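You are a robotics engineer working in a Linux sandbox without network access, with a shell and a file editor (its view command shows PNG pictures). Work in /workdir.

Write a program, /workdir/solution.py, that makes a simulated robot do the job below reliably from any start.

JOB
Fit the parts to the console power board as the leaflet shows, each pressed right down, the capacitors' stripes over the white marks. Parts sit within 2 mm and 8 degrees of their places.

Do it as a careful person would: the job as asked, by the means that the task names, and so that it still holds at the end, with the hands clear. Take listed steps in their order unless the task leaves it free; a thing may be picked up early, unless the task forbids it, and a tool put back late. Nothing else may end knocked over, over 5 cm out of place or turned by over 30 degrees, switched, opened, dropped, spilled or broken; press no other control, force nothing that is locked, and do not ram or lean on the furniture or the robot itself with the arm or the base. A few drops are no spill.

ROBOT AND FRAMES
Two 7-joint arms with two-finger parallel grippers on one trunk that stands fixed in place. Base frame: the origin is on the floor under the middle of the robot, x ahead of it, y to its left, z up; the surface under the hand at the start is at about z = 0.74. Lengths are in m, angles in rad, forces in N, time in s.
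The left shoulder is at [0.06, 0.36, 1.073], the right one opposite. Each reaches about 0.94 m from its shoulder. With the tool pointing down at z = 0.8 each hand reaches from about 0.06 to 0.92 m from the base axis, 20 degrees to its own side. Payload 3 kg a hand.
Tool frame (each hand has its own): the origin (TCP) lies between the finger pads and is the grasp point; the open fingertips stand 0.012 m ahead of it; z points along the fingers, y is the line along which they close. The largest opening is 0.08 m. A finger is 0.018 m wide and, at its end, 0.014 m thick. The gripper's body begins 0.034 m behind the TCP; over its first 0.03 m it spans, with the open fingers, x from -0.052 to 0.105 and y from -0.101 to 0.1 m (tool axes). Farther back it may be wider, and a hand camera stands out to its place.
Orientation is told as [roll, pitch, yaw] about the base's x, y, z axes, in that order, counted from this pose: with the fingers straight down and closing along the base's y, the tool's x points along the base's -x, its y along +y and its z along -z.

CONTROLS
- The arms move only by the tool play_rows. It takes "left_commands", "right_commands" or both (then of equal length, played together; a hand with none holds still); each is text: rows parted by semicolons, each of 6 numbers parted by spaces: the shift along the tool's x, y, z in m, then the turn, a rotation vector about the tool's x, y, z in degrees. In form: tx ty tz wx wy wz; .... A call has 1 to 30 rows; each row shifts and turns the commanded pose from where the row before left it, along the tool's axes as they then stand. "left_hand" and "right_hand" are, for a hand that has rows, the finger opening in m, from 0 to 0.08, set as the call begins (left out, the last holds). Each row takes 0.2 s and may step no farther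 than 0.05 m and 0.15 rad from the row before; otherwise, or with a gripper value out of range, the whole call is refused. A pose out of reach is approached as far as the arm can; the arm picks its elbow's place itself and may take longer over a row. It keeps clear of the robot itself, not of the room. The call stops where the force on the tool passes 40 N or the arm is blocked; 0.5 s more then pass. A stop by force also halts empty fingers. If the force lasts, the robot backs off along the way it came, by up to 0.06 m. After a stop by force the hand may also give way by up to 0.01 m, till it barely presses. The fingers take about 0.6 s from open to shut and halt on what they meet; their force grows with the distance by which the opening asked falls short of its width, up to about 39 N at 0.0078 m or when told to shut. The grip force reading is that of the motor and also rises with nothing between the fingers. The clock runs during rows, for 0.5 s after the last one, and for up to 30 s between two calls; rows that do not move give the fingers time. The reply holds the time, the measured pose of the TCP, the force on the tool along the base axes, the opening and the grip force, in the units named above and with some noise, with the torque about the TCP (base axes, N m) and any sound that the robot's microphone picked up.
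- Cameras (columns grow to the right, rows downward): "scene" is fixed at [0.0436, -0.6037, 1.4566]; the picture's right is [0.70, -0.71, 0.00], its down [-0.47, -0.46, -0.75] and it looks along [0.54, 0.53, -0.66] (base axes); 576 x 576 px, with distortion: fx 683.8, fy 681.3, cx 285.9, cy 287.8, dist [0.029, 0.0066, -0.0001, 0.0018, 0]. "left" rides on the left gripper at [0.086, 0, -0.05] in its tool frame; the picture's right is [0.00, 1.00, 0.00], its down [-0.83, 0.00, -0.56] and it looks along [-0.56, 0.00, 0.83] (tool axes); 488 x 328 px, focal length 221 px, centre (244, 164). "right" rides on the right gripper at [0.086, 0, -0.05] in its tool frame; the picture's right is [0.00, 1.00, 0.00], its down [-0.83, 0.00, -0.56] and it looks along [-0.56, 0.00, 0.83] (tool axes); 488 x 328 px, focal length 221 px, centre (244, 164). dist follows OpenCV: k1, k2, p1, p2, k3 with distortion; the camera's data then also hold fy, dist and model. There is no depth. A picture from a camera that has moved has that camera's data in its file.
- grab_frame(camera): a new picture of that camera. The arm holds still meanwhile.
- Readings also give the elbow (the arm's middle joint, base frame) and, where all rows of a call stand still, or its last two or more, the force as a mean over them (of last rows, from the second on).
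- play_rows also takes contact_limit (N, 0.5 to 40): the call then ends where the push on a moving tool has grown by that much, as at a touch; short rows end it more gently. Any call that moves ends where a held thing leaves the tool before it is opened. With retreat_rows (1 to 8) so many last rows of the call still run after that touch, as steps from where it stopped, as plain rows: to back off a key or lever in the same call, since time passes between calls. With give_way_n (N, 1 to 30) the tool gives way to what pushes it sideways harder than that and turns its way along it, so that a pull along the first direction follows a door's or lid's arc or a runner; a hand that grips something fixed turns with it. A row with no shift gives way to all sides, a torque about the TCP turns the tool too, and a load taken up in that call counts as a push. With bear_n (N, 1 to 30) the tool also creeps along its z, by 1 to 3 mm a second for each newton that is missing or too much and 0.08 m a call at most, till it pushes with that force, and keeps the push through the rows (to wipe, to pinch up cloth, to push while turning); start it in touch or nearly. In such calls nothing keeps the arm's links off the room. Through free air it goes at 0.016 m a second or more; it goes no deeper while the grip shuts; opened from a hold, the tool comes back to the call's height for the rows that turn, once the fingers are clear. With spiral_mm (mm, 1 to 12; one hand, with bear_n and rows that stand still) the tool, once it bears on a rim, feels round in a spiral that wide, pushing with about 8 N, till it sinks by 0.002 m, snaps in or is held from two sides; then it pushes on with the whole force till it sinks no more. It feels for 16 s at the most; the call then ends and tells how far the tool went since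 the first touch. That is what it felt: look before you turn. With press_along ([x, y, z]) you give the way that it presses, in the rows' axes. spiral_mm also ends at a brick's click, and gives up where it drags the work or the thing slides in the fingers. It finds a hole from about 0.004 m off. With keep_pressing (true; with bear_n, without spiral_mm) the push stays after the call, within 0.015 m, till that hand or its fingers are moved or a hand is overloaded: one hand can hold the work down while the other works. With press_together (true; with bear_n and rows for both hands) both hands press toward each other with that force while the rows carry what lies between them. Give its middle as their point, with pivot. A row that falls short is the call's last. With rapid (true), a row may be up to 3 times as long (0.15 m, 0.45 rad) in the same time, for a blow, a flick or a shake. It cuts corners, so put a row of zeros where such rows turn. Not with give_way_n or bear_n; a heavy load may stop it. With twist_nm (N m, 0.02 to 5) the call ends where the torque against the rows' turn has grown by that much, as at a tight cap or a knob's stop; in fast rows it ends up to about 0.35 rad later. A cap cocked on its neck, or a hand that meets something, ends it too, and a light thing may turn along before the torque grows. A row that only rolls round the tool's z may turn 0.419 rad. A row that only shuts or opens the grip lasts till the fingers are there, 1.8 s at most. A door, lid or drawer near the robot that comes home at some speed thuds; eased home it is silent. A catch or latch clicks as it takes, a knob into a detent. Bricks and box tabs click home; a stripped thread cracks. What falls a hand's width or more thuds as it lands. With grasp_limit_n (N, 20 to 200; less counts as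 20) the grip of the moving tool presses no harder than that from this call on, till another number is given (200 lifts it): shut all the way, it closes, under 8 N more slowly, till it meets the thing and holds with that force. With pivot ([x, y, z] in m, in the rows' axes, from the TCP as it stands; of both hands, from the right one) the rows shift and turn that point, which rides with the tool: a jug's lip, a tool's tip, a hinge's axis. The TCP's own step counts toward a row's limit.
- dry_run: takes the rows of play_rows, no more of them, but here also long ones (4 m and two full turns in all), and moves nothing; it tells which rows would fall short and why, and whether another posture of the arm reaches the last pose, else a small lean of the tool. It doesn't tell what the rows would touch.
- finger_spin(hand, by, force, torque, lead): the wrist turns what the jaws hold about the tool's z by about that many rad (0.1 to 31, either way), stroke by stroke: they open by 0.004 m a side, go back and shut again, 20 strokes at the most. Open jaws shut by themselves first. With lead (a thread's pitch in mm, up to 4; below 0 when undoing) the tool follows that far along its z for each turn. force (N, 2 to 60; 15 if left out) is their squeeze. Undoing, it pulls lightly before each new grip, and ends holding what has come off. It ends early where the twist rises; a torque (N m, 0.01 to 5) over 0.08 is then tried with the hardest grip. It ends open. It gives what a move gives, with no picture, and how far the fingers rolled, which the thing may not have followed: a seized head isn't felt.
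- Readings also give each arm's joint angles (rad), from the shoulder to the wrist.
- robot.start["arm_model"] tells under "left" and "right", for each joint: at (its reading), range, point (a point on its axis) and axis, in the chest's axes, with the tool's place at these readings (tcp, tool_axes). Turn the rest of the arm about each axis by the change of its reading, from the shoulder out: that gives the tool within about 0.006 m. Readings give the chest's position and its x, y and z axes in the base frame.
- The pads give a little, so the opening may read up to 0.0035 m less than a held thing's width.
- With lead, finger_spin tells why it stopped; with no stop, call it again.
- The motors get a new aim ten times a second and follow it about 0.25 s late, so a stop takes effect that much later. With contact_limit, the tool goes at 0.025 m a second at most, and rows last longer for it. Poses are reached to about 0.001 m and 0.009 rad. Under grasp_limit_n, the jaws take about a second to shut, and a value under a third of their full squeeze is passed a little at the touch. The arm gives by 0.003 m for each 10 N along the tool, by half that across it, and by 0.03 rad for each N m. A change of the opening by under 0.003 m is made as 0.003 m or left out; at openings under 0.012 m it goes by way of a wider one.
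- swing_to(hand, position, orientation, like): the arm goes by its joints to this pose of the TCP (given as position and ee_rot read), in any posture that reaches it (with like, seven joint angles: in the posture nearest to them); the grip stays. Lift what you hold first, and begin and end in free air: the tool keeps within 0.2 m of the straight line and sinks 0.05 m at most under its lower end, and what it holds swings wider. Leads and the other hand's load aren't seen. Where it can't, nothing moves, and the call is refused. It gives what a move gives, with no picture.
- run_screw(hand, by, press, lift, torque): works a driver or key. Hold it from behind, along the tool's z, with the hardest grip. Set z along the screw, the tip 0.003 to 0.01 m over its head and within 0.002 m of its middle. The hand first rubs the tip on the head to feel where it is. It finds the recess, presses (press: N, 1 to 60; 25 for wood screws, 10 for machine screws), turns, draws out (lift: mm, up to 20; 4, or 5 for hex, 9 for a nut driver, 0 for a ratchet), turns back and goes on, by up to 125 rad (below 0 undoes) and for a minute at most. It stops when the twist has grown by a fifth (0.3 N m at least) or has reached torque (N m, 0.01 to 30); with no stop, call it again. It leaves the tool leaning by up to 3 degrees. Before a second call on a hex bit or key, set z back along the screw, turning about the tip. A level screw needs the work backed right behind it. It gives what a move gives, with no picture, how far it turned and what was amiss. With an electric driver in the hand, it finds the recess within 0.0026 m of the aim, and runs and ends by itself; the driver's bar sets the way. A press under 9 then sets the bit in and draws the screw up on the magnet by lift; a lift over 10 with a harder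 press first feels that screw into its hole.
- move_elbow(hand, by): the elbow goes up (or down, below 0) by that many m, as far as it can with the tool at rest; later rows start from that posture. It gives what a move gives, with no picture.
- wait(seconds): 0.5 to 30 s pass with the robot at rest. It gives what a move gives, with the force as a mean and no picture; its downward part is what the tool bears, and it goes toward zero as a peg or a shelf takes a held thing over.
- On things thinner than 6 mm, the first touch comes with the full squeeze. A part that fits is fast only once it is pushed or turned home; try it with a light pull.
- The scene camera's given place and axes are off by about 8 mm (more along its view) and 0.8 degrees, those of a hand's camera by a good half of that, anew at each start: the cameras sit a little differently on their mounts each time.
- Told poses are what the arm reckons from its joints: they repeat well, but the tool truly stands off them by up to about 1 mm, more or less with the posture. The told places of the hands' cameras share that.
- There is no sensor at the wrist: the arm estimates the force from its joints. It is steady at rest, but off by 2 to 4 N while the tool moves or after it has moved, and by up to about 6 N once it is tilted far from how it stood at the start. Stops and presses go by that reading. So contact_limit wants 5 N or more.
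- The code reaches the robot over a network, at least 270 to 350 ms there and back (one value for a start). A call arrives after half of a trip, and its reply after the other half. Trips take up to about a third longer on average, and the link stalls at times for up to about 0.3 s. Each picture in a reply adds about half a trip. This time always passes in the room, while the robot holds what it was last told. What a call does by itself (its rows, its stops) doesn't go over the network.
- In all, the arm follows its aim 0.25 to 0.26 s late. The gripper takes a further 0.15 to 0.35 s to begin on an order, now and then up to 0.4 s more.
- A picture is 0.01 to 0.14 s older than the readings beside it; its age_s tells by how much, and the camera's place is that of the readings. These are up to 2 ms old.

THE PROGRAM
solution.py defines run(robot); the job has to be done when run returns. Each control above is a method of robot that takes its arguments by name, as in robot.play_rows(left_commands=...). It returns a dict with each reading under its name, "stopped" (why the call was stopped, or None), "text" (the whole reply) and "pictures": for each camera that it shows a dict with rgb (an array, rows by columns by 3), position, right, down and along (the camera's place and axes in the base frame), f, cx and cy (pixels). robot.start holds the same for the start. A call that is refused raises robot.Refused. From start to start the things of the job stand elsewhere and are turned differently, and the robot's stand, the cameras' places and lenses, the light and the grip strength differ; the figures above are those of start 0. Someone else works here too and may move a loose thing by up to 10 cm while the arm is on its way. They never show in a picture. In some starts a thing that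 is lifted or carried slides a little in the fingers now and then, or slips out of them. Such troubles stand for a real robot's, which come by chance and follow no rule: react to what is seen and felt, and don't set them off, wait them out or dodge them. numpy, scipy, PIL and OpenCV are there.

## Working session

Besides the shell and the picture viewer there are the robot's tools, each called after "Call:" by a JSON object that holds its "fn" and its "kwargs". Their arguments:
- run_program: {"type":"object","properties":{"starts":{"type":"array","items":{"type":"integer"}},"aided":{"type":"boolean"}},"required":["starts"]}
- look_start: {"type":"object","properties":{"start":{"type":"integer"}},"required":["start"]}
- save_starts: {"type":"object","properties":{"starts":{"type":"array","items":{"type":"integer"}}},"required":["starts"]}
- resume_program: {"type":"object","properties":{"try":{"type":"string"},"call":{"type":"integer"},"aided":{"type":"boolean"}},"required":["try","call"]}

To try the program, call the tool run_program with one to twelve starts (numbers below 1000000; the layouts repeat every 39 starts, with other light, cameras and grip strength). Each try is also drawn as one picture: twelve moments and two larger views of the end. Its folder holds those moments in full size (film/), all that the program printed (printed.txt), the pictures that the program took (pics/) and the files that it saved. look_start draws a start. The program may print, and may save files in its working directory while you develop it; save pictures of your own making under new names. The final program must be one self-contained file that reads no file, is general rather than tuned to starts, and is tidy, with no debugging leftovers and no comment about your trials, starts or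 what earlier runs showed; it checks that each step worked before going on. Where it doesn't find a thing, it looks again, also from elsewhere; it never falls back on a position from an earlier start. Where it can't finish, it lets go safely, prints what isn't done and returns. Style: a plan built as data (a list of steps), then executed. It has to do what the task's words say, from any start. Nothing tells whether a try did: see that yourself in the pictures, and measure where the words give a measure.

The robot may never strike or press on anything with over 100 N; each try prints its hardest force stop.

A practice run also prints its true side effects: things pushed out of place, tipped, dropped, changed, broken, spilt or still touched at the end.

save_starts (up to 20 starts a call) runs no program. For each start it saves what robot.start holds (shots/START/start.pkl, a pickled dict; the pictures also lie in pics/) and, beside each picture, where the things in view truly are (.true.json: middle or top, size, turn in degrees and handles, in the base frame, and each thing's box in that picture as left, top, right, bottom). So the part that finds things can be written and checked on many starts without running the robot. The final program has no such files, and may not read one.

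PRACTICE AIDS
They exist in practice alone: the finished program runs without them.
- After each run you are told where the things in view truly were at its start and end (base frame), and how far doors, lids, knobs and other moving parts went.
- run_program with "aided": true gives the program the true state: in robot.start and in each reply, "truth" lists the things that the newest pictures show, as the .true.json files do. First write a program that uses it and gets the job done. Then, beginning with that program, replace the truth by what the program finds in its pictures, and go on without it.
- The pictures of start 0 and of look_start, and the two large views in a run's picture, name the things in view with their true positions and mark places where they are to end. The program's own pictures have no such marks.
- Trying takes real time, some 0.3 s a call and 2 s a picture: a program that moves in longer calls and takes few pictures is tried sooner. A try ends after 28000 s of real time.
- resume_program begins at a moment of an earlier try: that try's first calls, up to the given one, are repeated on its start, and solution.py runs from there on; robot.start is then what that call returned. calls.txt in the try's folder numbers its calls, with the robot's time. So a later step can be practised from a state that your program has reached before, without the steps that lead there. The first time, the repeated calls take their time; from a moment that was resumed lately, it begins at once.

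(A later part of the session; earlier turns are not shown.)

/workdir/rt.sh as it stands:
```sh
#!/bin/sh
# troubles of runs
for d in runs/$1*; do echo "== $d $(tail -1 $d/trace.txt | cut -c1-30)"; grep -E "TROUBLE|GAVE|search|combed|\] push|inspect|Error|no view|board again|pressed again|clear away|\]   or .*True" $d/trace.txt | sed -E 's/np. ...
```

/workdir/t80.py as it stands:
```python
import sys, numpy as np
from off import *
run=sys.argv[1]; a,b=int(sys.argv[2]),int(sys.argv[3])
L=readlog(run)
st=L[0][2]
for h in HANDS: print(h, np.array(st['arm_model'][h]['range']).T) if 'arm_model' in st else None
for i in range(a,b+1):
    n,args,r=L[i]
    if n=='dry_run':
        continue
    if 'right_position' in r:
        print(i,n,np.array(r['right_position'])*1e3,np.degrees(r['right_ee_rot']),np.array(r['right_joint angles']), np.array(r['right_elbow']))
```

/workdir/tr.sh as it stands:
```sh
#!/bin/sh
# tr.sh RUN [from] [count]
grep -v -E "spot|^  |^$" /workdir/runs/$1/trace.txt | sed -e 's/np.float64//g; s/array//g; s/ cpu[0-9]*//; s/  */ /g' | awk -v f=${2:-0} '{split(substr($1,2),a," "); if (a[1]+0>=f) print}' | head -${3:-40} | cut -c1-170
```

Call:
{"fn": "run_program", "kwargs": {"starts": [207,208,209,210,212,213,214,215,216,217,218,219], "aided": true}}

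```text
start 207: the program ran to its end; ended at 1536 s after 759 calls; force stops 1, the hardest at 40 N; side effects: none; picture: runs/041_start207/film.png
truly, at the start (base frame, m): mains connector middle [0.614, 0.274, 0.757], turned -63.0 degrees; disc varistor middle [0.515, 0.18, 0.763], turned -90.0 degrees; film capacitor middle [0.724, -0.28, 0.753], turned -118.0 degrees; copper choke middle [0.664, 0.33, 0.75], turned -162.0 degrees; bridge rectifier middle [0.515, -0.2, 0.763], turned 90.0 degrees; large capacitor middle [0.532, 0.153, 0.759], turned -164.0 degrees; large capacitor middle [0.609, -0.306, 0.759], turned 84.0 degrees; transistor heat sink middle [0.556, 0.269, 0.756], turned -120.0 degrees; transformer middle [0.517, -0.341, 0.765], turned 34.0 degrees; small capacitor middle [0.659, 0.214, 0.756], turned -97.0 degrees; small capacitor middle [0.669, -0.238, 0.756], turned 69.0 degrees; small capacitor middle [0.453, 0.134, 0.756], turned 82.0 degrees; output connector middle [0.568, -0.319, 0.755], turned -137.0 degrees; console power board middle [0.615, -0.04, 0.757], turned -90.0 degrees; green job tray middle [0.575, -0.04, 0.767], turned -90.0 degrees; leaflet middle [0.83, -0.04, 0.873], turned -90.0 degrees
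truly, at the end (base frame, m): mains connector middle [0.581, 0.056, 0.771], turned -90.0 degrees; disc varistor middle [0.619, 0.05, 0.773], turned -90.0 degrees; film capacitor middle [0.655, 0.048, 0.772], turned -90.0 degrees; copper choke middle [0.653, 0.004, 0.775], turned -90.0 degrees; bridge rectifier middle [0.617, 0.004, 0.772], turned -90.0 degrees; large capacitor middle [0.581, -0.024, 0.781], turned -90.0 degrees; large capacitor middle [0.581, 0.014, 0.78], turned -90.0 degrees; transistor heat sink middle [0.659, -0.052, 0.779], turned -90.0 degrees; transformer middle [0.611, -0.066, 0.777], turned -90.0 degrees; small capacitor middle [0.651, -0.108, 0.775], turned -90.0 degrees; small capacitor middle [0.582, -0.108, 0.775], turned -90.0 degrees; small capacitor middle [0.617, -0.108, 0.776], turned -90.0 degrees; output connector middle [0.617, -0.14, 0.769], turned -90.0 degrees; white parts box inner wall middle [0.522, -0.75, 0.741], turned to 0.0 degrees (shut 90.0, open 0.0); white parts box wall top middle [0.522, -0.775, 0.741], turned to -0.0 degrees (shut 90.0, open 0.0); white parts box front wall middle [0.522, -0.801, 0.741], turned to -0.0 degrees (shut 90.0, open 0.0)
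truly, parts that move: white parts box inner wall turns from 90 (shut) to 0 (open) degrees: 0 at the start, 0 to 0 on the way, 0 at the end; white parts box wall top turns from 90 (shut) to 0 (open) degrees: -0 at the start, -0 to -0 on the way, -0 at the end; white parts box front wall turns from 90 (shut) to 0 (open) degrees: -0 at the start, -0 to -0 on the way, -0 at the end

start 208: the program ran to its end; ended at 1287 s after 680 calls; force stops 0; side effects: none; picture: runs/041_start208/film.png
truly, at the start (base frame, m): mains connector middle [0.281, 0.219, 0.757], turned -179.0 degrees; disc varistor middle [0.365, 0.18, 0.763], turned -90.0 degrees; film capacitor middle [0.505, -0.26, 0.763], turned 0.0 degrees; copper choke middle [0.354, 0.053, 0.758], turned 170.0 degrees; bridge rectifier middle [0.365, -0.2, 0.763], turned 90.0 degrees; large capacitor middle [0.43, 0.232, 0.759], turned 5.0 degrees; large capacitor middle [0.482, -0.297, 0.759], turned 17.0 degrees; transistor heat sink middle [0.333, 0.114, 0.758], turned -108.0 degrees; transformer middle [0.34, -0.106, 0.765], turned 65.0 degrees; small capacitor middle [0.529, 0.202, 0.756], turned 17.0 degrees; small capacitor middle [0.505, -0.2, 0.766], turned -90.0 degrees; small capacitor middle [0.286, 0.108, 0.756], turned 46.0 degrees; output connector middle [0.539, -0.302, 0.755], turned 80.0 degrees; console power board middle [0.465, -0.04, 0.757], turned -90.0 degrees; green job tray middle [0.425, -0.04, 0.767], turned -90.0 degrees; leaflet middle [0.683, -0.014, 0.873], turned -90.0 degrees
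truly, at the end (base frame, m): mains connector middle [0.431, 0.056, 0.771], turned -90.0 degrees; disc varistor middle [0.469, 0.05, 0.772], turned -90.0 degrees; film capacitor middle [0.505, 0.048, 0.772], turned -90.0 degrees; copper choke middle [0.503, 0.004, 0.775], turned -90.0 degrees; bridge rectifier middle [0.467, 0.004, 0.772], turned -90.0 degrees; large capacitor middle [0.431, -0.024, 0.781], turned -90.0 degrees; large capacitor middle [0.432, 0.014, 0.781], turned -90.0 degrees; transistor heat sink middle [0.51, -0.052, 0.779], turned -90.0 degrees; transformer middle [0.461, -0.066, 0.777], turned -90.0 degrees; small capacitor middle [0.433, -0.108, 0.775], turned -90.0 degrees; small capacitor middle [0.467, -0.108, 0.775], turned -90.0 degrees; small capacitor middle [0.501, -0.108, 0.775], turned -90.0 degrees; output connector middle [0.467, -0.14, 0.769], turned -90.0 degrees; door lever middle [0.822, 0.662, 1.021], turned to -0.0 degrees (shut 0.0, open 40.0); white parts box inner wall middle [0.372, -0.75, 0.741], turned to 0.0 degrees (shut 90.0, open 0.0); white parts box left front ear middle [0.481, -0.798, 0.741], turned to -0.0 degrees (shut 90.0, open 0.0)
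truly, parts that move: white parts box inner wall turns from 90 (shut) to 0 (open) degrees: 0 at the start, 0 to 0 on the way, 0 at the end; door lever turns from 0 (shut) to 40 (open) degrees: -0 at the start, -0 to -0 on the way, -0 at the end; white parts box left front ear turns from 90 (shut) to 0 (open) degrees: -0 at the start, -0 to -0 on the way, -0 at the end

start 209: the program ran to its end; ended at 1238 s after 639 calls; force stops 0; side effects: none; picture: runs/041_start209/film.png
truly, at the start (base frame, m): mains connector middle [0.592, 0.265, 0.752], turned 82.0 degrees; disc varistor middle [0.465, 0.13, 0.763], turned -90.0 degrees; film capacitor middle [0.632, -0.317, 0.753], turned 71.0 degrees; copper choke middle [0.385, 0.162, 0.758], turned 178.0 degrees; bridge rectifier middle [0.465, -0.25, 0.763], turned 90.0 degrees; large capacitor middle [0.495, 0.21, 0.759], turned -70.0 degrees; large capacitor middle [0.508, -0.314, 0.759], turned -179.0 degrees; transistor heat sink middle [0.427, 0.057, 0.756], turned 122.0 degrees; transformer middle [0.395, -0.291, 0.765], turned -64.0 degrees; small capacitor middle [0.605, 0.13, 0.766], turned 90.0 degrees; small capacitor middle [0.651, -0.253, 0.756], turned -52.0 degrees; small capacitor middle [0.363, 0.109, 0.751], turned 150.0 degrees; output connector middle [0.655, -0.209, 0.755], turned 4.0 degrees; console power board middle [0.565, -0.09, 0.757], turned -90.0 degrees; green job tray middle [0.525, -0.09, 0.767], turned -90.0 degrees; leaflet middle [0.78, -0.09, 0.873], turned -90.0 degrees
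truly, at the end (base frame, m): mains connector middle [0.53, 0.006, 0.771], turned -90.0 degrees; disc varistor middle [0.568, 0.0, 0.773], turned -90.0 degrees; film capacitor middle [0.604, -0.002, 0.772], turned -90.0 degrees; copper choke middle [0.602, -0.046, 0.775], turned -90.0 degrees; bridge rectifier middle [0.566, -0.047, 0.772], turned -90.0 degrees; large capacitor middle [0.531, -0.036, 0.781], turned -90.0 degrees; large capacitor middle [0.531, -0.074, 0.781], turned -90.0 degrees; transistor heat sink middle [0.609, -0.102, 0.779], turned -90.0 degrees; transformer middle [0.561, -0.116, 0.777], turned -90.0 degrees; small capacitor middle [0.567, -0.158, 0.775], turned -90.0 degrees; small capacitor middle [0.533, -0.158, 0.775], turned -90.0 degrees; small capacitor middle [0.601, -0.158, 0.775], turned -90.0 degrees; output connector middle [0.567, -0.19, 0.769], turned -90.0 degrees; white parts box inner wall middle [0.472, -0.799, 0.741], turned to 0.0 degrees (shut 90.0, open 0.0); console power board middle [0.565, -0.09, 0.757], turned -90.0 degrees
truly, parts that move: white parts box inner wall turns from 90 (shut) to 0 (open) degrees: 0 at the start, 0 to 0 on the way, 0 at the end

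start 210: the program ran to its end; ended at 1250 s after 664 calls; force stops 0; side effects: none; picture: runs/041_start210/film.png
truly, at the start (base frame, m): mains connector middle [0.383, -0.029, 0.757], turned -43.0 degrees; disc varistor middle [0.415, 0.13, 0.763], turned -90.0 degrees; film capacitor middle [0.571, -0.382, 0.753], turned -164.0 degrees; copper choke middle [0.472, 0.083, 0.766], turned -126.0 degrees; bridge rectifier middle [0.415, -0.25, 0.763], turned 90.0 degrees; large capacitor middle [0.526, 0.082, 0.759], turned 156.0 degrees; large capacitor middle [0.405, -0.362, 0.759], turned 33.0 degrees; transistor heat sink middle [0.389, 0.218, 0.756], turned 34.0 degrees; transformer middle [0.377, -0.083, 0.765], turned -82.0 degrees; small capacitor middle [0.58, 0.166, 0.756], turned 90.0 degrees; small capacitor middle [0.606, -0.29, 0.756], turned -30.0 degrees; small capacitor middle [0.355, 0.054, 0.756], turned 107.0 degrees; output connector middle [0.501, -0.366, 0.755], turned 144.0 degrees; console power board middle [0.515, -0.09, 0.757], turned -90.0 degrees; leaflet middle [0.73, -0.09, 0.873], turned -90.0 degrees; green job tray middle [0.475, -0.09, 0.767], turned -90.0 degrees
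truly, at the end (base frame, m): mains connector middle [0.482, 0.006, 0.77], turned -90.0 degrees; disc varistor middle [0.52, 0.0, 0.773], turned -90.0 degrees; film capacitor middle [0.556, -0.003, 0.772], turned 90.0 degrees; copper choke middle [0.554, -0.047, 0.776], turned 90.0 degrees; bridge rectifier middle [0.518, -0.046, 0.772], turned -90.0 degrees; large capacitor middle [0.482, -0.074, 0.781], turned -90.0 degrees; large capacitor middle [0.482, -0.036, 0.781], turned -90.0 degrees; transistor heat sink middle [0.56, -0.102, 0.779], turned -90.0 degrees; transformer middle [0.512, -0.116, 0.777], turned -90.0 degrees; small capacitor middle [0.552, -0.158, 0.776], turned -90.0 degrees; small capacitor middle [0.483, -0.158, 0.775], turned -90.0 degrees; small capacitor middle [0.517, -0.158, 0.775], turned -90.0 degrees; output connector middle [0.517, -0.19, 0.77], turned -90.0 degrees; console power board middle [0.516, -0.09, 0.757], turned -90.0 degrees; white parts box inner wall middle [0.422, -0.8, 0.741], turned to 0.0 degrees (shut 90.0, open 0.0)
truly, parts that move: white parts box inner wall turns from 90 (shut) to 0 (open) degrees: 0 at the start, 0 to 0 on the way, 0 at the end; door lever turns from 0 (shut) to 40 (open) degrees: -0 at the start, -0 to -0 on the way, -0 at the end

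start 212: the program ran to its end; ended at 1625 s after 853 calls; force stops 0; side effects: none; picture: runs/041_start212/film.png
truly, at the start (base frame, m): mains connector middle [0.531, 0.361, 0.749], turned -101.0 degrees; disc varistor middle [0.365, 0.23, 0.763], turned -90.0 degrees; film capacitor middle [0.554, -0.267, 0.753], turned 43.0 degrees; copper choke middle [0.423, 0.318, 0.758], turned 122.0 degrees; bridge rectifier middle [0.365, -0.15, 0.763], turned 90.0 degrees; large capacitor middle [0.382, 0.193, 0.759], turned -144.0 degrees; large capacitor middle [0.423, -0.265, 0.759], turned -87.0 degrees; transistor heat sink middle [0.268, 0.047, 0.754], turned -175.0 degrees; transformer middle [0.37, -0.305, 0.765], turned -81.0 degrees; small capacitor middle [0.54, 0.202, 0.756], turned 168.0 degrees; small capacitor middle [0.487, -0.173, 0.756], turned 13.0 degrees; small capacitor middle [0.36, 0.065, 0.756], turned 51.0 degrees; output connector middle [0.349, -0.253, 0.755], turned 3.0 degrees; leaflet middle [0.68, 0.01, 0.873], turned -90.0 degrees; console power board middle [0.465, 0.01, 0.757], turned -90.0 degrees; green job tray middle [0.425, 0.01, 0.767], turned -90.0 degrees
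truly, at the end (base frame, m): mains connector middle [0.431, 0.106, 0.77], turned -90.0 degrees; disc varistor middle [0.469, 0.099, 0.772], turned -90.0 degrees; film capacitor middle [0.505, 0.098, 0.772], turned -90.0 degrees; copper choke middle [0.502, 0.054, 0.775], turned -90.0 degrees; bridge rectifier middle [0.466, 0.054, 0.772], turned -90.0 degrees; large capacitor middle [0.43, 0.026, 0.781], turned -90.0 degrees; large capacitor middle [0.43, 0.064, 0.78], turned -90.0 degrees; transistor heat sink middle [0.508, -0.002, 0.779], turned -90.0 degrees; transformer middle [0.46, -0.016, 0.777], turned -90.0 degrees; small capacitor middle [0.432, -0.058, 0.775], turned -90.0 degrees; small capacitor middle [0.501, -0.058, 0.775], turned -90.0 degrees; small capacitor middle [0.466, -0.058, 0.775], turned -90.0 degrees; output connector middle [0.466, -0.09, 0.77], turned -90.0 degrees; white parts box inner wall middle [0.372, -0.7, 0.741], turned to 0.0 degrees (shut 90.0, open 0.0); white parts box left front ear middle [0.481, -0.748, 0.741], turned to -0.0 degrees (shut 90.0, open 0.0); white parts box wall top middle [0.372, -0.725, 0.741], turned to -0.0 degrees (shut 90.0, open 0.0)
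truly, parts that move: white parts box inner wall turns from 90 (shut) to 0 (open) degrees: 0 at the start, 0 to 0 on the way, 0 at the end; white parts box left front ear turns from 90 (shut) to 0 (open) degrees: -0 at the start, -0 to -0 on the way, -0 at the end; white parts box wall top turns from 90 (shut) to 0 (open) degrees: -0 at the start, -0 to -0 on the way, -0 at the end

start 213: the program ran to its end; ended at 1416 s after 725 calls; force stops 0; side effects: none; picture: runs/041_start213/film.png
truly, at the start (base frame, m): mains connector middle [0.605, 0.176, 0.757], turned 1.0 degrees; disc varistor middle [0.415, 0.23, 0.763], turned -90.0 degrees; film capacitor middle [0.605, -0.294, 0.753], turned -64.0 degrees; copper choke middle [0.372, 0.171, 0.758], turned 36.0 degrees; bridge rectifier middle [0.415, -0.15, 0.763], turned 90.0 degrees; large capacitor middle [0.531, 0.223, 0.759], turned -178.0 degrees; large capacitor middle [0.45, -0.231, 0.759], turned -166.0 degrees; transistor heat sink middle [0.45, 0.353, 0.753], turned 175.0 degrees; transformer middle [0.371, -0.257, 0.765], turned -163.0 degrees; small capacitor middle [0.584, 0.218, 0.756], turned 77.0 degrees; small capacitor middle [0.606, -0.16, 0.756], turned -137.0 degrees; small capacitor middle [0.415, 0.17, 0.766], turned -180.0 degrees; output connector middle [0.374, 0.088, 0.755], turned 111.0 degrees; leaflet middle [0.73, 0.01, 0.873], turned -90.0 degrees; console power board middle [0.515, 0.01, 0.757], turned -90.0 degrees; green job tray middle [0.475, 0.01, 0.767], turned -90.0 degrees
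truly, at the end (base frame, m): mains connector middle [0.482, 0.107, 0.77], turned -90.0 degrees; disc varistor middle [0.52, 0.101, 0.772], turned -90.0 degrees; film capacitor middle [0.556, 0.099, 0.772], turned -90.0 degrees; copper choke middle [0.553, 0.055, 0.775], turned -90.0 degrees; bridge rectifier middle [0.517, 0.055, 0.772], turned -90.0 degrees; large capacitor middle [0.481, 0.027, 0.781], turned -90.0 degrees; large capacitor middle [0.482, 0.065, 0.781], turned -90.0 degrees; transistor heat sink middle [0.56, -0.001, 0.779], turned -90.0 degrees; transformer middle [0.511, -0.015, 0.777], turned -90.0 degrees; small capacitor middle [0.483, -0.057, 0.775], turned -90.0 degrees; small capacitor middle [0.551, -0.057, 0.775], turned -90.0 degrees; small capacitor middle [0.517, -0.057, 0.775], turned -90.0 degrees; output connector middle [0.517, -0.089, 0.769], turned -90.0 degrees; white parts box inner wall middle [0.422, -0.7, 0.741], turned to 0.0 degrees (shut 90.0, open 0.0); white parts box wall top middle [0.422, -0.725, 0.741], turned to -0.0 degrees (shut 90.0, open 0.0); white parts box left front ear middle [0.531, -0.748, 0.741], turned to -0.0 degrees (shut 90.0, open 0.0)
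truly, parts that move: white parts box inner wall turns from 90 (shut) to 0 (open) degrees: 0 at the start, 0 to 0 on the way, 0 at the end; white parts box wall top turns from 90 (shut) to 0 (open) degrees: -0 at the start, -0 to -0 on the way, -0 at the end; white parts box left front ear turns from 90 (shut) to 0 (open) degrees: -0 at the start, -0 to -0 on the way, -0 at the end

start 214: the program ran to its end; ended at 1458 s after 760 calls; force stops 0; side effects: none; picture: runs/041_start214/film.png
truly, at the start (base frame, m): mains connector middle [0.532, 0.349, 0.754], turned 86.0 degrees; disc varistor middle [0.415, 0.23, 0.763], turned -90.0 degrees; film capacitor middle [0.581, -0.288, 0.753], turned -91.0 degrees; copper choke middle [0.482, 0.328, 0.758], turned 15.0 degrees; bridge rectifier middle [0.415, -0.15, 0.763], turned 90.0 degrees; large capacitor middle [0.433, 0.222, 0.759], turned 178.0 degrees; large capacitor middle [0.505, -0.246, 0.759], turned -33.0 degrees; transistor heat sink middle [0.349, 0.047, 0.756], turned -4.0 degrees; transformer middle [0.38, -0.004, 0.765], turned 128.0 degrees; small capacitor middle [0.515, 0.24, 0.756], turned 178.0 degrees; small capacitor middle [0.547, -0.171, 0.756], turned 75.0 degrees; small capacitor middle [0.399, 0.117, 0.756], turned 96.0 degrees; output connector middle [0.46, -0.164, 0.757], turned -179.0 degrees; leaflet middle [0.73, 0.01, 0.873], turned -90.0 degrees; console power board middle [0.515, 0.01, 0.757], turned -90.0 degrees; green job tray middle [0.475, 0.01, 0.767], turned -90.0 degrees
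truly, at the end (base frame, m): mains connector middle [0.481, 0.106, 0.77], turned -90.0 degrees; disc varistor middle [0.519, 0.1, 0.773], turned -90.0 degrees; film capacitor middle [0.555, 0.098, 0.772], turned -90.0 degrees; copper choke middle [0.553, 0.054, 0.775], turned -90.0 degrees; bridge rectifier middle [0.517, 0.054, 0.772], turned -90.0 degrees; large capacitor middle [0.482, 0.026, 0.781], turned -90.0 degrees; large capacitor middle [0.482, 0.064, 0.781], turned -90.0 degrees; transistor heat sink middle [0.559, -0.002, 0.779], turned -90.0 degrees; transformer middle [0.511, -0.016, 0.777], turned -90.0 degrees; small capacitor middle [0.551, -0.058, 0.775], turned -90.0 degrees; small capacitor middle [0.484, -0.058, 0.775], turned -90.0 degrees; small capacitor middle [0.517, -0.058, 0.775], turned -90.0 degrees; output connector middle [0.517, -0.09, 0.77], turned -90.0 degrees; white parts box inner wall middle [0.422, -0.7, 0.741], turned to 0.0 degrees (shut 90.0, open 0.0); white parts box wall top middle [0.422, -0.725, 0.741], turned to -0.0 degrees (shut 90.0, open 0.0); white parts box left front ear middle [0.531, -0.748, 0.741], turned to -0.0 degrees (shut 90.0, open 0.0)
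truly, parts that move: white parts box inner wall turns from 90 (shut) to 0 (open) degrees: 0 at the start, 0 to 0 on the way, 0 at the end; white parts box wall top turns from 90 (shut) to 0 (open) degrees: -0 at the start, -0 to -0 on the way, -0 at the end; white parts box left front ear turns from 90 (shut) to 0 (open) degrees: -0 at the start, -0 to -0 on the way, -0 at the end

start 215: the program ran to its end; ended at 1556 s after 774 calls; force stops 0; side effects: none; picture: runs/041_start215/film.png
truly, at the start (base frame, m): mains connector middle [0.547, 0.214, 0.757], turned -41.0 degrees; disc varistor middle [0.515, 0.18, 0.763], turned -90.0 degrees; film capacitor middle [0.69, -0.239, 0.753], turned 95.0 degrees; copper choke middle [0.701, 0.127, 0.758], turned 151.0 degrees; bridge rectifier middle [0.515, -0.2, 0.763], turned 90.0 degrees; large capacitor middle [0.577, 0.267, 0.759], turned -163.0 degrees; large capacitor middle [0.547, -0.242, 0.759], turned -169.0 degrees; transistor heat sink middle [0.64, 0.286, 0.756], turned -157.0 degrees; transformer middle [0.575, -0.358, 0.765], turned -112.0 degrees; small capacitor middle [0.653, 0.212, 0.756], turned -103.0 degrees; small capacitor middle [0.691, -0.183, 0.756], turned -179.0 degrees; small capacitor middle [0.445, 0.119, 0.756], turned -141.0 degrees; output connector middle [0.465, -0.113, 0.755], turned -129.0 degrees; console power board middle [0.615, -0.04, 0.757], turned -90.0 degrees; green job tray middle [0.575, -0.04, 0.767], turned -90.0 degrees; leaflet middle [0.83, -0.04, 0.873], turned -90.0 degrees
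truly, at the end (base frame, m): mains connector middle [0.58, 0.055, 0.771], turned -90.0 degrees; disc varistor middle [0.618, 0.049, 0.772], turned -90.0 degrees; film capacitor middle [0.654, 0.048, 0.772], turned -90.0 degrees; copper choke middle [0.652, 0.003, 0.775], turned -90.0 degrees; bridge rectifier middle [0.616, 0.004, 0.772], turned -90.0 degrees; large capacitor middle [0.58, 0.013, 0.781], turned -90.0 degrees; large capacitor middle [0.58, -0.025, 0.781], turned -90.0 degrees; transistor heat sink middle [0.658, -0.053, 0.779], turned -90.0 degrees; transformer middle [0.61, -0.067, 0.776], turned -90.0 degrees; small capacitor middle [0.65, -0.109, 0.775], turned -90.0 degrees; small capacitor middle [0.582, -0.109, 0.775], turned -90.0 degrees; small capacitor middle [0.617, -0.109, 0.775], turned -90.0 degrees; output connector middle [0.616, -0.141, 0.769], turned -90.0 degrees; white parts box inner wall middle [0.522, -0.749, 0.741], turned to 0.0 degrees (shut 90.0, open 0.0); white parts box wall top middle [0.522, -0.775, 0.741], turned to -0.0 degrees (shut 90.0, open 0.0); white parts box front wall middle [0.522, -0.801, 0.741], turned to -0.0 degrees (shut 90.0, open 0.0)
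truly, parts that move: white parts box inner wall turns from 90 (shut) to 0 (open) degrees: 0 at the start, 0 to 0 on the way, 0 at the end; white parts box wall top turns from 90 (shut) to 0 (open) degrees: -0 at the start, -0 to -0 on the way, -0 at the end; white parts box front wall turns from 90 (shut) to 0 (open) degrees: -0 at the start, -0 to -0 on the way, -0 at the end

start 216: the program ran to its end; ended at 1433 s after 716 calls; force stops 0; side effects: none; picture: runs/041_start216/film.png
truly, at the start (base frame, m): mains connector middle [0.455, 0.036, 0.757], turned -48.0 degrees; disc varistor middle [0.515, 0.18, 0.763], turned -90.0 degrees; film capacitor middle [0.702, -0.337, 0.753], turned -15.0 degrees; copper choke middle [0.511, 0.272, 0.758], turned -148.0 degrees; bridge rectifier middle [0.515, -0.2, 0.763], turned 90.0 degrees; large capacitor middle [0.585, 0.18, 0.771], turned -90.0 degrees; large capacitor middle [0.607, -0.318, 0.759], turned -144.0 degrees; transistor heat sink middle [0.506, 0.063, 0.756], turned 125.0 degrees; transformer middle [0.549, -0.196, 0.767], turned -169.0 degrees; small capacitor middle [0.675, 0.196, 0.756], turned 23.0 degrees; small capacitor middle [0.666, -0.28, 0.757], turned -90.0 degrees; small capacitor middle [0.561, 0.139, 0.756], turned -72.0 degrees; output connector middle [0.502, -0.101, 0.755], turned -10.0 degrees; console power board middle [0.615, -0.04, 0.757], turned -90.0 degrees; green job tray middle [0.575, -0.04, 0.767], turned -90.0 degrees; leaflet middle [0.83, -0.04, 0.873], turned -90.0 degrees
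truly, at the end (base frame, m): mains connector middle [0.581, 0.056, 0.771], turned -90.0 degrees; disc varistor middle [0.619, 0.05, 0.773], turned -90.0 degrees; film capacitor middle [0.655, 0.048, 0.772], turned -90.0 degrees; copper choke middle [0.653, 0.003, 0.775], turned -90.0 degrees; bridge rectifier middle [0.617, 0.004, 0.772], turned -90.0 degrees; large capacitor middle [0.581, 0.014, 0.78], turned -90.0 degrees; large capacitor middle [0.581, -0.024, 0.781], turned -90.0 degrees; transistor heat sink middle [0.659, -0.052, 0.779], turned -90.0 degrees; transformer middle [0.611, -0.066, 0.777], turned -90.0 degrees; small capacitor middle [0.583, -0.108, 0.775], turned -90.0 degrees; small capacitor middle [0.617, -0.108, 0.775], turned -90.0 degrees; small capacitor middle [0.651, -0.108, 0.775], turned -90.0 degrees; output connector middle [0.617, -0.14, 0.77], turned -90.0 degrees; white parts box inner wall middle [0.522, -0.749, 0.741], turned to 0.0 degrees (shut 90.0, open 0.0); white parts box wall top middle [0.522, -0.775, 0.741], turned to -0.0 degrees (shut 90.0, open 0.0); white parts box front wall middle [0.522, -0.801, 0.741], turned to -0.0 degrees (shut 90.0, open 0.0)
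truly, parts that move: white parts box inner wall turns from 90 (shut) to 0 (open) degrees: 0 at the start, 0 to 0 on the way, 0 at the end; white parts box wall top turns from 90 (shut) to 0 (open) degrees: -0 at the start, -0 to -0 on the way, -0 at the end; white parts box front wall turns from 90 (shut) to 0 (open) degrees: -0 at the start, -0 to -0 on the way, -0 at the end

start 217: the program ran to its end; ended at 1429 s after 698 calls; force stops 0; side effects: none; picture: runs/041_start217/film.png
truly, at the start (base frame, m): mains connector middle [0.578, 0.237, 0.757], turned 67.0 degrees; disc varistor middle [0.565, 0.13, 0.763], turned -90.0 degrees; film capacitor middle [0.694, -0.277, 0.756], turned -47.0 degrees; copper choke middle [0.515, 0.208, 0.758], turned -155.0 degrees; bridge rectifier middle [0.565, -0.25, 0.763], turned 90.0 degrees; large capacitor middle [0.592, 0.174, 0.759], turned -11.0 degrees; large capacitor middle [0.672, -0.328, 0.759], turned -37.0 degrees; transistor heat sink middle [0.475, -0.178, 0.756], turned 132.0 degrees; transformer middle [0.531, -0.082, 0.765], turned -96.0 degrees; small capacitor middle [0.756, 0.093, 0.756], turned -35.0 degrees; small capacitor middle [0.705, -0.25, 0.766], turned -90.0 degrees; small capacitor middle [0.5, 0.015, 0.756], turned -25.0 degrees; output connector middle [0.483, -0.305, 0.755], turned -38.0 degrees; green job tray middle [0.625, -0.09, 0.767], turned -90.0 degrees; console power board middle [0.665, -0.09, 0.757], turned -90.0 degrees
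truly, at the end (base frame, m): mains connector middle [0.63, 0.005, 0.771], turned -90.0 degrees; disc varistor middle [0.668, -0.001, 0.773], turned -90.0 degrees; film capacitor middle [0.704, -0.003, 0.772], turned -90.0 degrees; copper choke middle [0.702, -0.047, 0.775], turned -90.0 degrees; bridge rectifier middle [0.666, -0.047, 0.772], turned -90.0 degrees; large capacitor middle [0.63, -0.037, 0.781], turned -90.0 degrees; large capacitor middle [0.63, -0.076, 0.781], turned -90.0 degrees; transistor heat sink middle [0.709, -0.103, 0.779], turned -90.0 degrees; transformer middle [0.661, -0.117, 0.777], turned -90.0 degrees; small capacitor middle [0.633, -0.159, 0.775], turned -90.0 degrees; small capacitor middle [0.667, -0.159, 0.775], turned -90.0 degrees; small capacitor middle [0.702, -0.159, 0.775], turned -90.0 degrees; output connector middle [0.667, -0.191, 0.77], turned -90.0 degrees; white parts box inner wall middle [0.572, -0.799, 0.741], turned to 0.0 degrees (shut 90.0, open 0.0)
truly, parts that move: white parts box inner wall turns from 90 (shut) to 0 (open) degrees: 0 at the start, 0 to 0 on the way, 0 at the end

start 218: the program ran to its end; ended at 1194 s after 642 calls; force stops 0; side effects: none; picture: runs/041_start218/film.png
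truly, at the start (base frame, m): mains connector middle [0.377, 0.26, 0.757], turned -169.0 degrees; disc varistor middle [0.465, 0.23, 0.763], turned -90.0 degrees; film capacitor middle [0.634, -0.2, 0.756], turned 85.0 degrees; copper choke middle [0.391, 0.021, 0.758], turned -6.0 degrees; bridge rectifier middle [0.465, -0.15, 0.763], turned 90.0 degrees; large capacitor middle [0.584, 0.339, 0.759], turned -158.0 degrees; large capacitor middle [0.528, -0.167, 0.771], turned 165.0 degrees; transistor heat sink middle [0.386, -0.1, 0.756], turned -12.0 degrees; transformer middle [0.652, -0.146, 0.765], turned -5.0 degrees; small capacitor middle [0.656, 0.184, 0.756], turned -65.0 degrees; small capacitor middle [0.605, -0.15, 0.766], turned -90.0 degrees; small capacitor middle [0.465, 0.17, 0.766], turned -180.0 degrees; output connector middle [0.633, -0.261, 0.755], turned 20.0 degrees; console power board middle [0.565, 0.01, 0.757], turned -90.0 degrees; green job tray middle [0.525, 0.01, 0.767], turned -90.0 degrees; leaflet middle [0.78, 0.01, 0.873], turned -90.0 degrees
truly, at the end (base frame, m): mains connector middle [0.531, 0.107, 0.771], turned -90.0 degrees; disc varistor middle [0.569, 0.101, 0.773], turned -90.0 degrees; film capacitor middle [0.605, 0.099, 0.772], turned -90.0 degrees; copper choke middle [0.603, 0.055, 0.775], turned -90.0 degrees; bridge rectifier middle [0.567, 0.055, 0.772], turned -90.0 degrees; large capacitor middle [0.531, 0.027, 0.781], turned -90.0 degrees; large capacitor middle [0.531, 0.065, 0.781], turned -90.0 degrees; transistor heat sink middle [0.609, -0.001, 0.779], turned -90.0 degrees; transformer middle [0.561, -0.015, 0.777], turned -90.0 degrees; small capacitor middle [0.533, -0.057, 0.775], turned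 -90.0 degrees; small capacitor middle [0.567, -0.057, 0.775], turned -90.0 degrees; small capacitor middle [0.601, -0.057, 0.775], turned -90.0 degrees; output connector middle [0.567, -0.089, 0.77], turned -90.0 degrees; white parts box inner wall middle [0.472, -0.699, 0.741], turned to 0.0 degrees (shut 90.0, open 0.0); white parts box wall top middle [0.472, -0.725, 0.741], turned to -0.0 degrees (shut 90.0, open 0.0); white parts box front wall middle [0.472, -0.751, 0.741], turned to -0.0 degrees (shut 90.0, open 0.0)
truly, parts that move: white parts box inner wall turns from 90 (shut) to 0 (open) degrees: 0 at the start, 0 to 0 on the way, 0 at the end; white parts box wall top turns from 90 (shut) to 0 (open) degrees: -0 at the start, -0 to -0 on the way, -0 at the end; white parts box front wall turns from 90 (shut) to 0 (open) degrees: -0 at the start, -0 to -0 on the way, -0 at the end

start 219: the program ran to its end; ended at 1458 s after 734 calls; force stops 0; side effects: none; picture: runs/041_start219/film.png
truly, at the start (base frame, m): mains connector middle [0.536, 0.359, 0.749], turned 85.0 degrees; disc varistor middle [0.415, 0.23, 0.763], turned -90.0 degrees; film capacitor middle [0.532, -0.181, 0.753], turned -103.0 degrees; copper choke middle [0.622, 0.355, 0.753], turned -12.0 degrees; bridge rectifier middle [0.415, -0.15, 0.763], turned 90.0 degrees; large capacitor middle [0.456, 0.217, 0.759], turned -175.0 degrees; large capacitor middle [0.472, -0.184, 0.759], turned -90.0 degrees; transistor heat sink middle [0.504, 0.307, 0.756], turned 15.0 degrees; transformer middle [0.402, 0.006, 0.765], turned 58.0 degrees; small capacitor middle [0.648, 0.269, 0.748], turned 1.0 degrees; small capacitor middle [0.599, -0.159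, 0.756], turned 140.0 degrees; small capacitor middle [0.415, 0.138, 0.756], turned -158.0 degrees; output connector middle [0.392, -0.096, 0.755], turned 69.0 degrees; console power board middle [0.515, 0.01, 0.757], turned -90.0 degrees; green job tray middle [0.475, 0.01, 0.767], turned -90.0 degrees; leaflet middle [0.73, 0.01, 0.873], turned -90.0 degrees
truly, at the end (base frame, m): mains connector middle [0.482, 0.106, 0.771], turned -90.0 degrees; disc varistor middle [0.52, 0.099, 0.772], turned -90.0 degrees; film capacitor middle [0.556, 0.098, 0.772], turned -90.0 degrees; copper choke middle [0.554, 0.054, 0.775], turned -90.0 degrees; bridge rectifier middle [0.518, 0.054, 0.772], turned -90.0 degrees; large capacitor middle [0.482, 0.025, 0.781], turned -90.0 degrees; large capacitor middle [0.481, 0.064, 0.781], turned -90.0 degrees; transistor heat sink middle [0.56, -0.002, 0.779], turned -90.0 degrees; transformer middle [0.512, -0.016, 0.776], turned -90.0 degrees; small capacitor middle [0.484, -0.058, 0.775], turned -90.0 degrees; small capacitor middle [0.551, -0.058, 0.775], turned -90.0 degrees; small capacitor middle [0.518, -0.058, 0.775], turned -90.0 degrees; output connector middle [0.518, -0.09, 0.77], turned -90.0 degrees; white parts box inner wall middle [0.422, -0.7, 0.741], turned to 0.0 degrees (shut 90.0, open 0.0); white parts box wall top middle [0.422, -0.725, 0.741], turned to -0.0 degrees (shut 90.0, open 0.0); white parts box left front ear middle [0.531, -0.749, 0.741], turned to -0.0 degrees (shut 90.0, open 0.0)
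truly, parts that move: white parts box inner wall turns from 90 (shut) to 0 (open) degrees: 0 at the start, 0 to 0 on the way, 0 at the end; white parts box wall top turns from 90 (shut) to 0 (open) degrees: -0 at the start, -0 to -0 on the way, -0 at the end; white parts box left front ear turns from 90 (shut) to 0 (open) degrees: -0 at the start, -0 to -0 on the way, -0 at the end
```

```bash
cd /workdir; export OMP_NUM_THREADS=1 OPENBLAS_NUM_THREADS=1; rm -rf /tmp/src_041; cp -r src /tmp/src_041; ./rt.sh 041 120 24 | grep -v "^\[[0-9]*\] or \|inspect"; cat runs/041_*/printed.txt; grep -l CRASH runs/041_*/trace.txt
```

```text
== runs/041_start207 [759 1536s cpu224] end
[197] push right [-37.25 -70.8 0. ] ((-117), ([ 0.46, -0.24, 0. ])) 0.0 False
[458] push left [-34.74 4.26 0. ] ((173), ([ 0., -0., 0.])) 0.08 False
[526] push right [ 32.7 -12.48 0. ] ((69), ([-0.09, -0.24, 0. ])) 0.0 False
== runs/041_start208 [680 1287s cpu201] end
[264] TROUBLE the part is not where it was 
[595] TROUBLE the pins did not find their holes 
[640] TROUBLE the right arm fell short of its goal 
== runs/041_start209 [639 1237s cpu174] end
[75] push right [-1.12 19.97 0. ] ((7), ([-0.49, -0.3 , 0. ])) 0.08 False
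== runs/041_start210 [664 1250s cpu155] end
== runs/041_start212 [853 1625s cpu262] end
[75] push right [-19.96 -1.29 0. ] ((-176), ([ 0.02, -0.26, 0. ])) 0.0 False
[113] TROUBLE the right hand cannot get away 
[127] no view: the right hand cannot get away
[415] TROUBLE the pins did not find their holes 
== runs/041_start213 [725 1416s cpu178] end
[531] TROUBLE the pins did not find their holes 
== runs/041_start214 [760 1458s cpu246] end
[340] TROUBLE the part has moved 
[346] TROUBLE the part is not where it was 
[430] push left [ 2.7 79.95 0. ] ((178), ([ 0., -0., 0.])) 0.0 False
[490] push right [33.83 -8.98 0. ] ((-14), ([ 0., -0., 0.])) 0.0 False
[503] push right [34.11 -7.85 0. ] ((-12), ([ 0., -0., 0.])) 0.0 False
[517] push right [19.53 -4.33 0. ] ((-12), ([ 0., -0., 0.])) 0.0 False
[562] TROUBLE the part has slid in the fingers 
== runs/041_start215 [774 1556s cpu245] end
[413] TROUBLE the part slipped out of the left hand 
[413] search round small capacitor [547.88 145. 747.62]
[465] TROUBLE the part has slid in the fingers 
[496] push left [-48.49 12.18 0. ] ((-14), ([ 0., -0., 0.])) 0.0 False
[567] push right [ 0.43 -95. 0. ] ((0), ([ 0., -0., 0.])) 0.0 False
== runs/041_start216 [716 1432s cpu193] end
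== runs/041_start217 [698 1429s cpu208] end
[286] TROUBLE the part has slid in the fingers 
== runs/041_start218 [642 1194s cpu192] end
[145] TROUBLE the part is not where it was 
== runs/041_start219 [734 1458s cpu198] end
[361] TROUBLE the part has moved 
[505] push left [-0.31 80. 0. ] ((88), ([-0.26, 0.26, 0. ])) 0.08 False
[526] push left [ 0.73 65. 0. ] ((-92), ([-0.25, 0.27, 0. ])) 0.0 False
```

```bash
cd /workdir; export OMP_NUM_THREADS=1 OPENBLAS_NUM_THREADS=1; ./tr.sh 041_start212 75 50 | grep -v "mark\|settle\|spin\|ends" | cut -c1-210; python3 t80.py 041_start212 96 135 | cut -c1-200
```

```text
[75 116s] review output connector [ 352.13 -253.08 753.45] [ 1. -0. -0.02] 278 0.64 False 111
[75 116s] fetch J2 7.0 right (([11.28, 0. , -2.29]), ([-0.81, 0. , 0.59]), (0.23), (0.04))
[75 116s] or 7.0 (False, ((-176.33740617772986), ([ 0.04, -0.61, 0. ])), (0.026), (0.04))
[75 116s] push would cost 5.4 clearing inf None
[75 116s] push right [-19.96 -1.29 0. ] ((-176.29173465530275), ([ 0.02, -0.26, 0. ])) 0.0 False
[81 153s] close in [ 0.41 0.2 -0.71]
[83 157s] shoved [-0.13 0.17 -0.31] [-1.8 -0.1 -1.4]
[91 170s] review output connector [ 331.34 -254.13 753.92] [ 1. 0.01 -0.02] 299 0.63 False 116
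[91 170s] fetch J2 3.9 right (([10.3 , -0. , 5.37]), ([-0.98, 0. , -0.21]), (0.8), (0.04))
[92 170s] dry: (row 2: joint 5, 6 at its end (1 is at the shoulder); short by 0.007 m and 0.035 rad; another posture of the arm reaches the last pose)
[93 170s] dry: (row 2: joint 5, 6 at its end (1 is at the shoulder); short by 0.025 m and 0.087 rad; another posture of the arm reaches the last pose)
[94 170s] dry: (row 4: joint 5, 6 at its end (1 is at the shoulder); short by 0.01 m and 0.052 rad; another posture of the arm reaches the last pose)
[95 170s] dry: (row 4: joint 5, 6 at its end (1 is at the shoulder); short by 0.024 m and 0.105 rad; another posture of the arm reaches the last pose)
[96 170s] dry: (row 2: joint 5, 6 at its end (1 is at the shoulder); short by 0.015 m and 0.035 rad; another posture of the arm reaches the last pose)
[97 170s] dry: (row 3: joint 5, 6 at its end (1 is at the shoulder); short by 0.036 m and 0.0 rad; another posture of the arm reaches the last pose)
[98 170s] dry: (row 3: joint 5, 6 at its end (1 is at the shoulder); short by 0.036 m and 0.0 rad; another posture of the arm reaches the last pose)
[99 170s] dry: (row 6: joint 5, 6 at its end (1 is at the shoulder); short by 0.009 m and 0.035 rad; another posture of the arm reaches the last pose)
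[100 170s] dry: (row 4: joint 5, 6 at its end (1 is at the shoulder); short by 0.02 m and 0.0 rad; another posture of the arm reaches the last pose)
[101 170s] dry: (row 5: joint 5, 6 at its end (1 is at the shoulder); short by 0.034 m and 0.017 rad; another posture of the arm reaches the last pose)
[102 170s] dry: (row 5: joint 5, 6 at its end (1 is at the shoulder); short by 0.023 m and 0.0 rad; another posture of the arm reaches the last pose)
[103 170s] dry: (row 3: joint 5, 6 at its end (1 is at the shoulder); short by 0.036 m and 0.0 rad; another posture of the arm reaches the last pose)
[104 170s] dry: (row 3: joint 5, 6 at its end (1 is at the shoulder); short by 0.036 m and 0.0 rad; another posture of the arm reaches the last pose)
[105 170s] dry: (row 5: joint 5, 6 at its end (1 is at the shoulder); short by 0.033 m and 0.017 rad; another posture of the arm reaches the last pose)
[106 170s] dry: (row 4: joint 5, 6 at its end (1 is at the shoulder); short by 0.035 m and 0.017 rad; another posture of the arm reaches the last pose)
[107 170s] dry: (row 5: joint 5, 6 at its end (1 is at the shoulder); short by 0.033 m and 0.017 rad; another posture of the arm reaches the last pose)
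[108 184s] backed off [ 339.77 -273.93 898.43] [ 1.49 0.15 -1.27 2.52 -2.88 -0.57 -3.21]
[110 186s] backed off [ 340.87 -279.93 902.13] [ 1.58 0.14 -1.39 2.53 -2.88 -0.57 -3.24]
[112 189s] backed off [ 339.87 -286.73 905.53] [ 1.7 0.13 -1.53 2.54 -2.88 -0.57 -3.26]
[113 190s] TROUBLE the right hand cannot get away 
[114 190s] dry: (row 1: joint 5, 6 at its end (1 is at the shoulder); short by 0.022 m and 0.017 rad; another posture of the arm reaches the last pose)
[115 190s] dry: (row 1: joint 5, 6 at its end (1 is at the shoulder); short by 0.032 m and 0.017 rad; another posture of the arm reaches the last pose)
[116 190s] dry: (row 1: joint 5, 6 at its end (1 is at the shoulder); short by 0.011 m and 0.0 rad; another posture of the arm reaches the last pose)
[117 190s] dry: (row 1: joint 5, 6 at its end (1 is at the shoulder); short by 0.011 m and 0.0 rad; another posture of the arm reaches the last pose)
[118 190s] dry: (row 1: joint 5, 6 at its end (1 is at the shoulder); short by 0.022 m and 0.0 rad; another posture of the arm reaches the last pose)
[119 190s] dry: (row 1: joint 5, 6 at its end (1 is at the shoulder); short by 0.031 m and 0.017 rad; another posture of the arm reaches the last pose)
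[120 190s] dry: (row 1: joint 5, 6 at its end (1 is at the shoulder); short by 0.022 m and 0.0 rad; another posture of the arm reaches the last pose)
[121 190s] dry: (row 1: joint 5, 6 at its end (1 is at the shoulder); short by 0.021 m and 0.017 rad; another posture of the arm reaches the last pose)
[122 194s] backed off [ 338.67 -292.93 908.33] [ 1.82 0.13 -1.68 2.56 -2.88 -0.57 -3.29]
[124 196s] backed off [ 339.27 -299.03 910.23] [ 1.89 0.14 -1.77 2.57 -2.87 -0.57 -3.31]
[126 198s] backed off [ 339.07 -304.43 913.33] [ 1.96 0.15 -1.87 2.58 -2.84 -0.57 -3.36]
[127 199s] no view: the right hand cannot get away
[128 199s] dry: (row 1: joint 5, 6 at its end (1 is at the shoulder); short by 0.03 m and 0.017 rad; another posture of the arm reaches the last pose)
[129 199s] dry: (row 1: joint 5, 6 at its end (1 is at the shoulder); short by 0.027 m and 0.017 rad; another posture of the arm reaches the last pose)
[130 199s] dry: (row 3: joint 5, 6 at its end (1 is at the shoulder); short by 0.035 m and 0.017 rad; another posture of the arm reaches the last pose)
left [[-2.86 -1.73 -2.86  0.1  -2.86 -0.58 -3.65]
 [ 2.86  1.73  2.86  3.04  2.86  3.12  2.08]]
right [[-2.86 -1.73 -2.86  0.1  -2.86 -0.58 -3.65]
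 [ 2.86  1.73  2.86  3.04  2.86  3.12  2.08]]
108 play_rows [ 339.9 -273.8  898.5] [ 0.29 -1.09  3.72] [ 1.49  0.15 -1.27  2.52 -2.88 -0.57 -3.21] [ 0.14 -0.3   1.38]
109 move_elbow [ 340.1 -273.9  898.4] [ 0.17 -1.09  3.72] [ 1.49  0.15 -1.27  2.52 -2.88 -0.57 -3.21] [ 0.14 -0.3   1.38]
110 play_rows [ 341.  -279.8  902.2] [ 0.46 -1.6   3.67] [ 1.58  0.14 -1.39  2.53 -2.88 -0.57 -3.24] [ 0.14 -0.3   1.38]
111 move_elbow [ 341.1 -279.9  902.2] [ 0.4  -1.6   3.67] [ 1.58  0.14 -1.39  2.53 -2.88 -0.57 -3.24] [ 0.14 -0.3   1.38]
112 play_rows [ 340.  -286.6  905.6] [ 0.63 -2.12  3.72] [ 1.7   0.13 -1.53  2.54 -2.88 -0.57 -3.26] [ 0.14 -0.3   1.39]
113 move_elbow [ 340.  -286.6  905.6] [ 0.57 -2.01  3.72] [ 1.7   0.13 -1.53  2.54 -2.88 -0.57 -3.26] [ 0.14 -0.3   1.39]
122 play_rows [ 338.8 -292.8  908.4] [ 0.8  -2.52  3.67] [ 1.82  0.13 -1.68  2.56 -2.88 -0.57 -3.29] [ 0.13 -0.31  1.39]
123 move_elbow [ 339.  -292.8  908.4] [ 0.8  -2.52  3.67] [ 1.82  0.13 -1.68  2.56 -2.88 -0.57 -3.29] [ 0.13 -0.31  1.39]
124 play_rows [ 339.4 -298.9  910.3] [ 0.8  -2.92  3.78] [ 1.89  0.14 -1.77  2.57 -2.87 -0.57 -3.31] [ 0.13 -0.31  1.39]
125 move_elbow [ 339.4 -298.6  910.5] [ 0.69 -2.86  3.67] [ 1.89  0.14 -1.77  2.57 -2.87 -0.57 -3.31] [ 0.13 -0.31  1.39]
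126 play_rows [ 339.2 -304.3  913.4] [ 0.92 -3.38  3.72] [ 1.96  0.15 -1.87  2.58 -2.84 -0.57 -3.36] [ 0.12 -0.31  1.39]
127 move_elbow [ 339.1 -304.2  913.3] [ 0.92 -3.38  3.72] [ 1.96  0.15 -1.87  2.58 -2.85 -0.57 -3.36] [ 0.12 -0.31  1.39]
```

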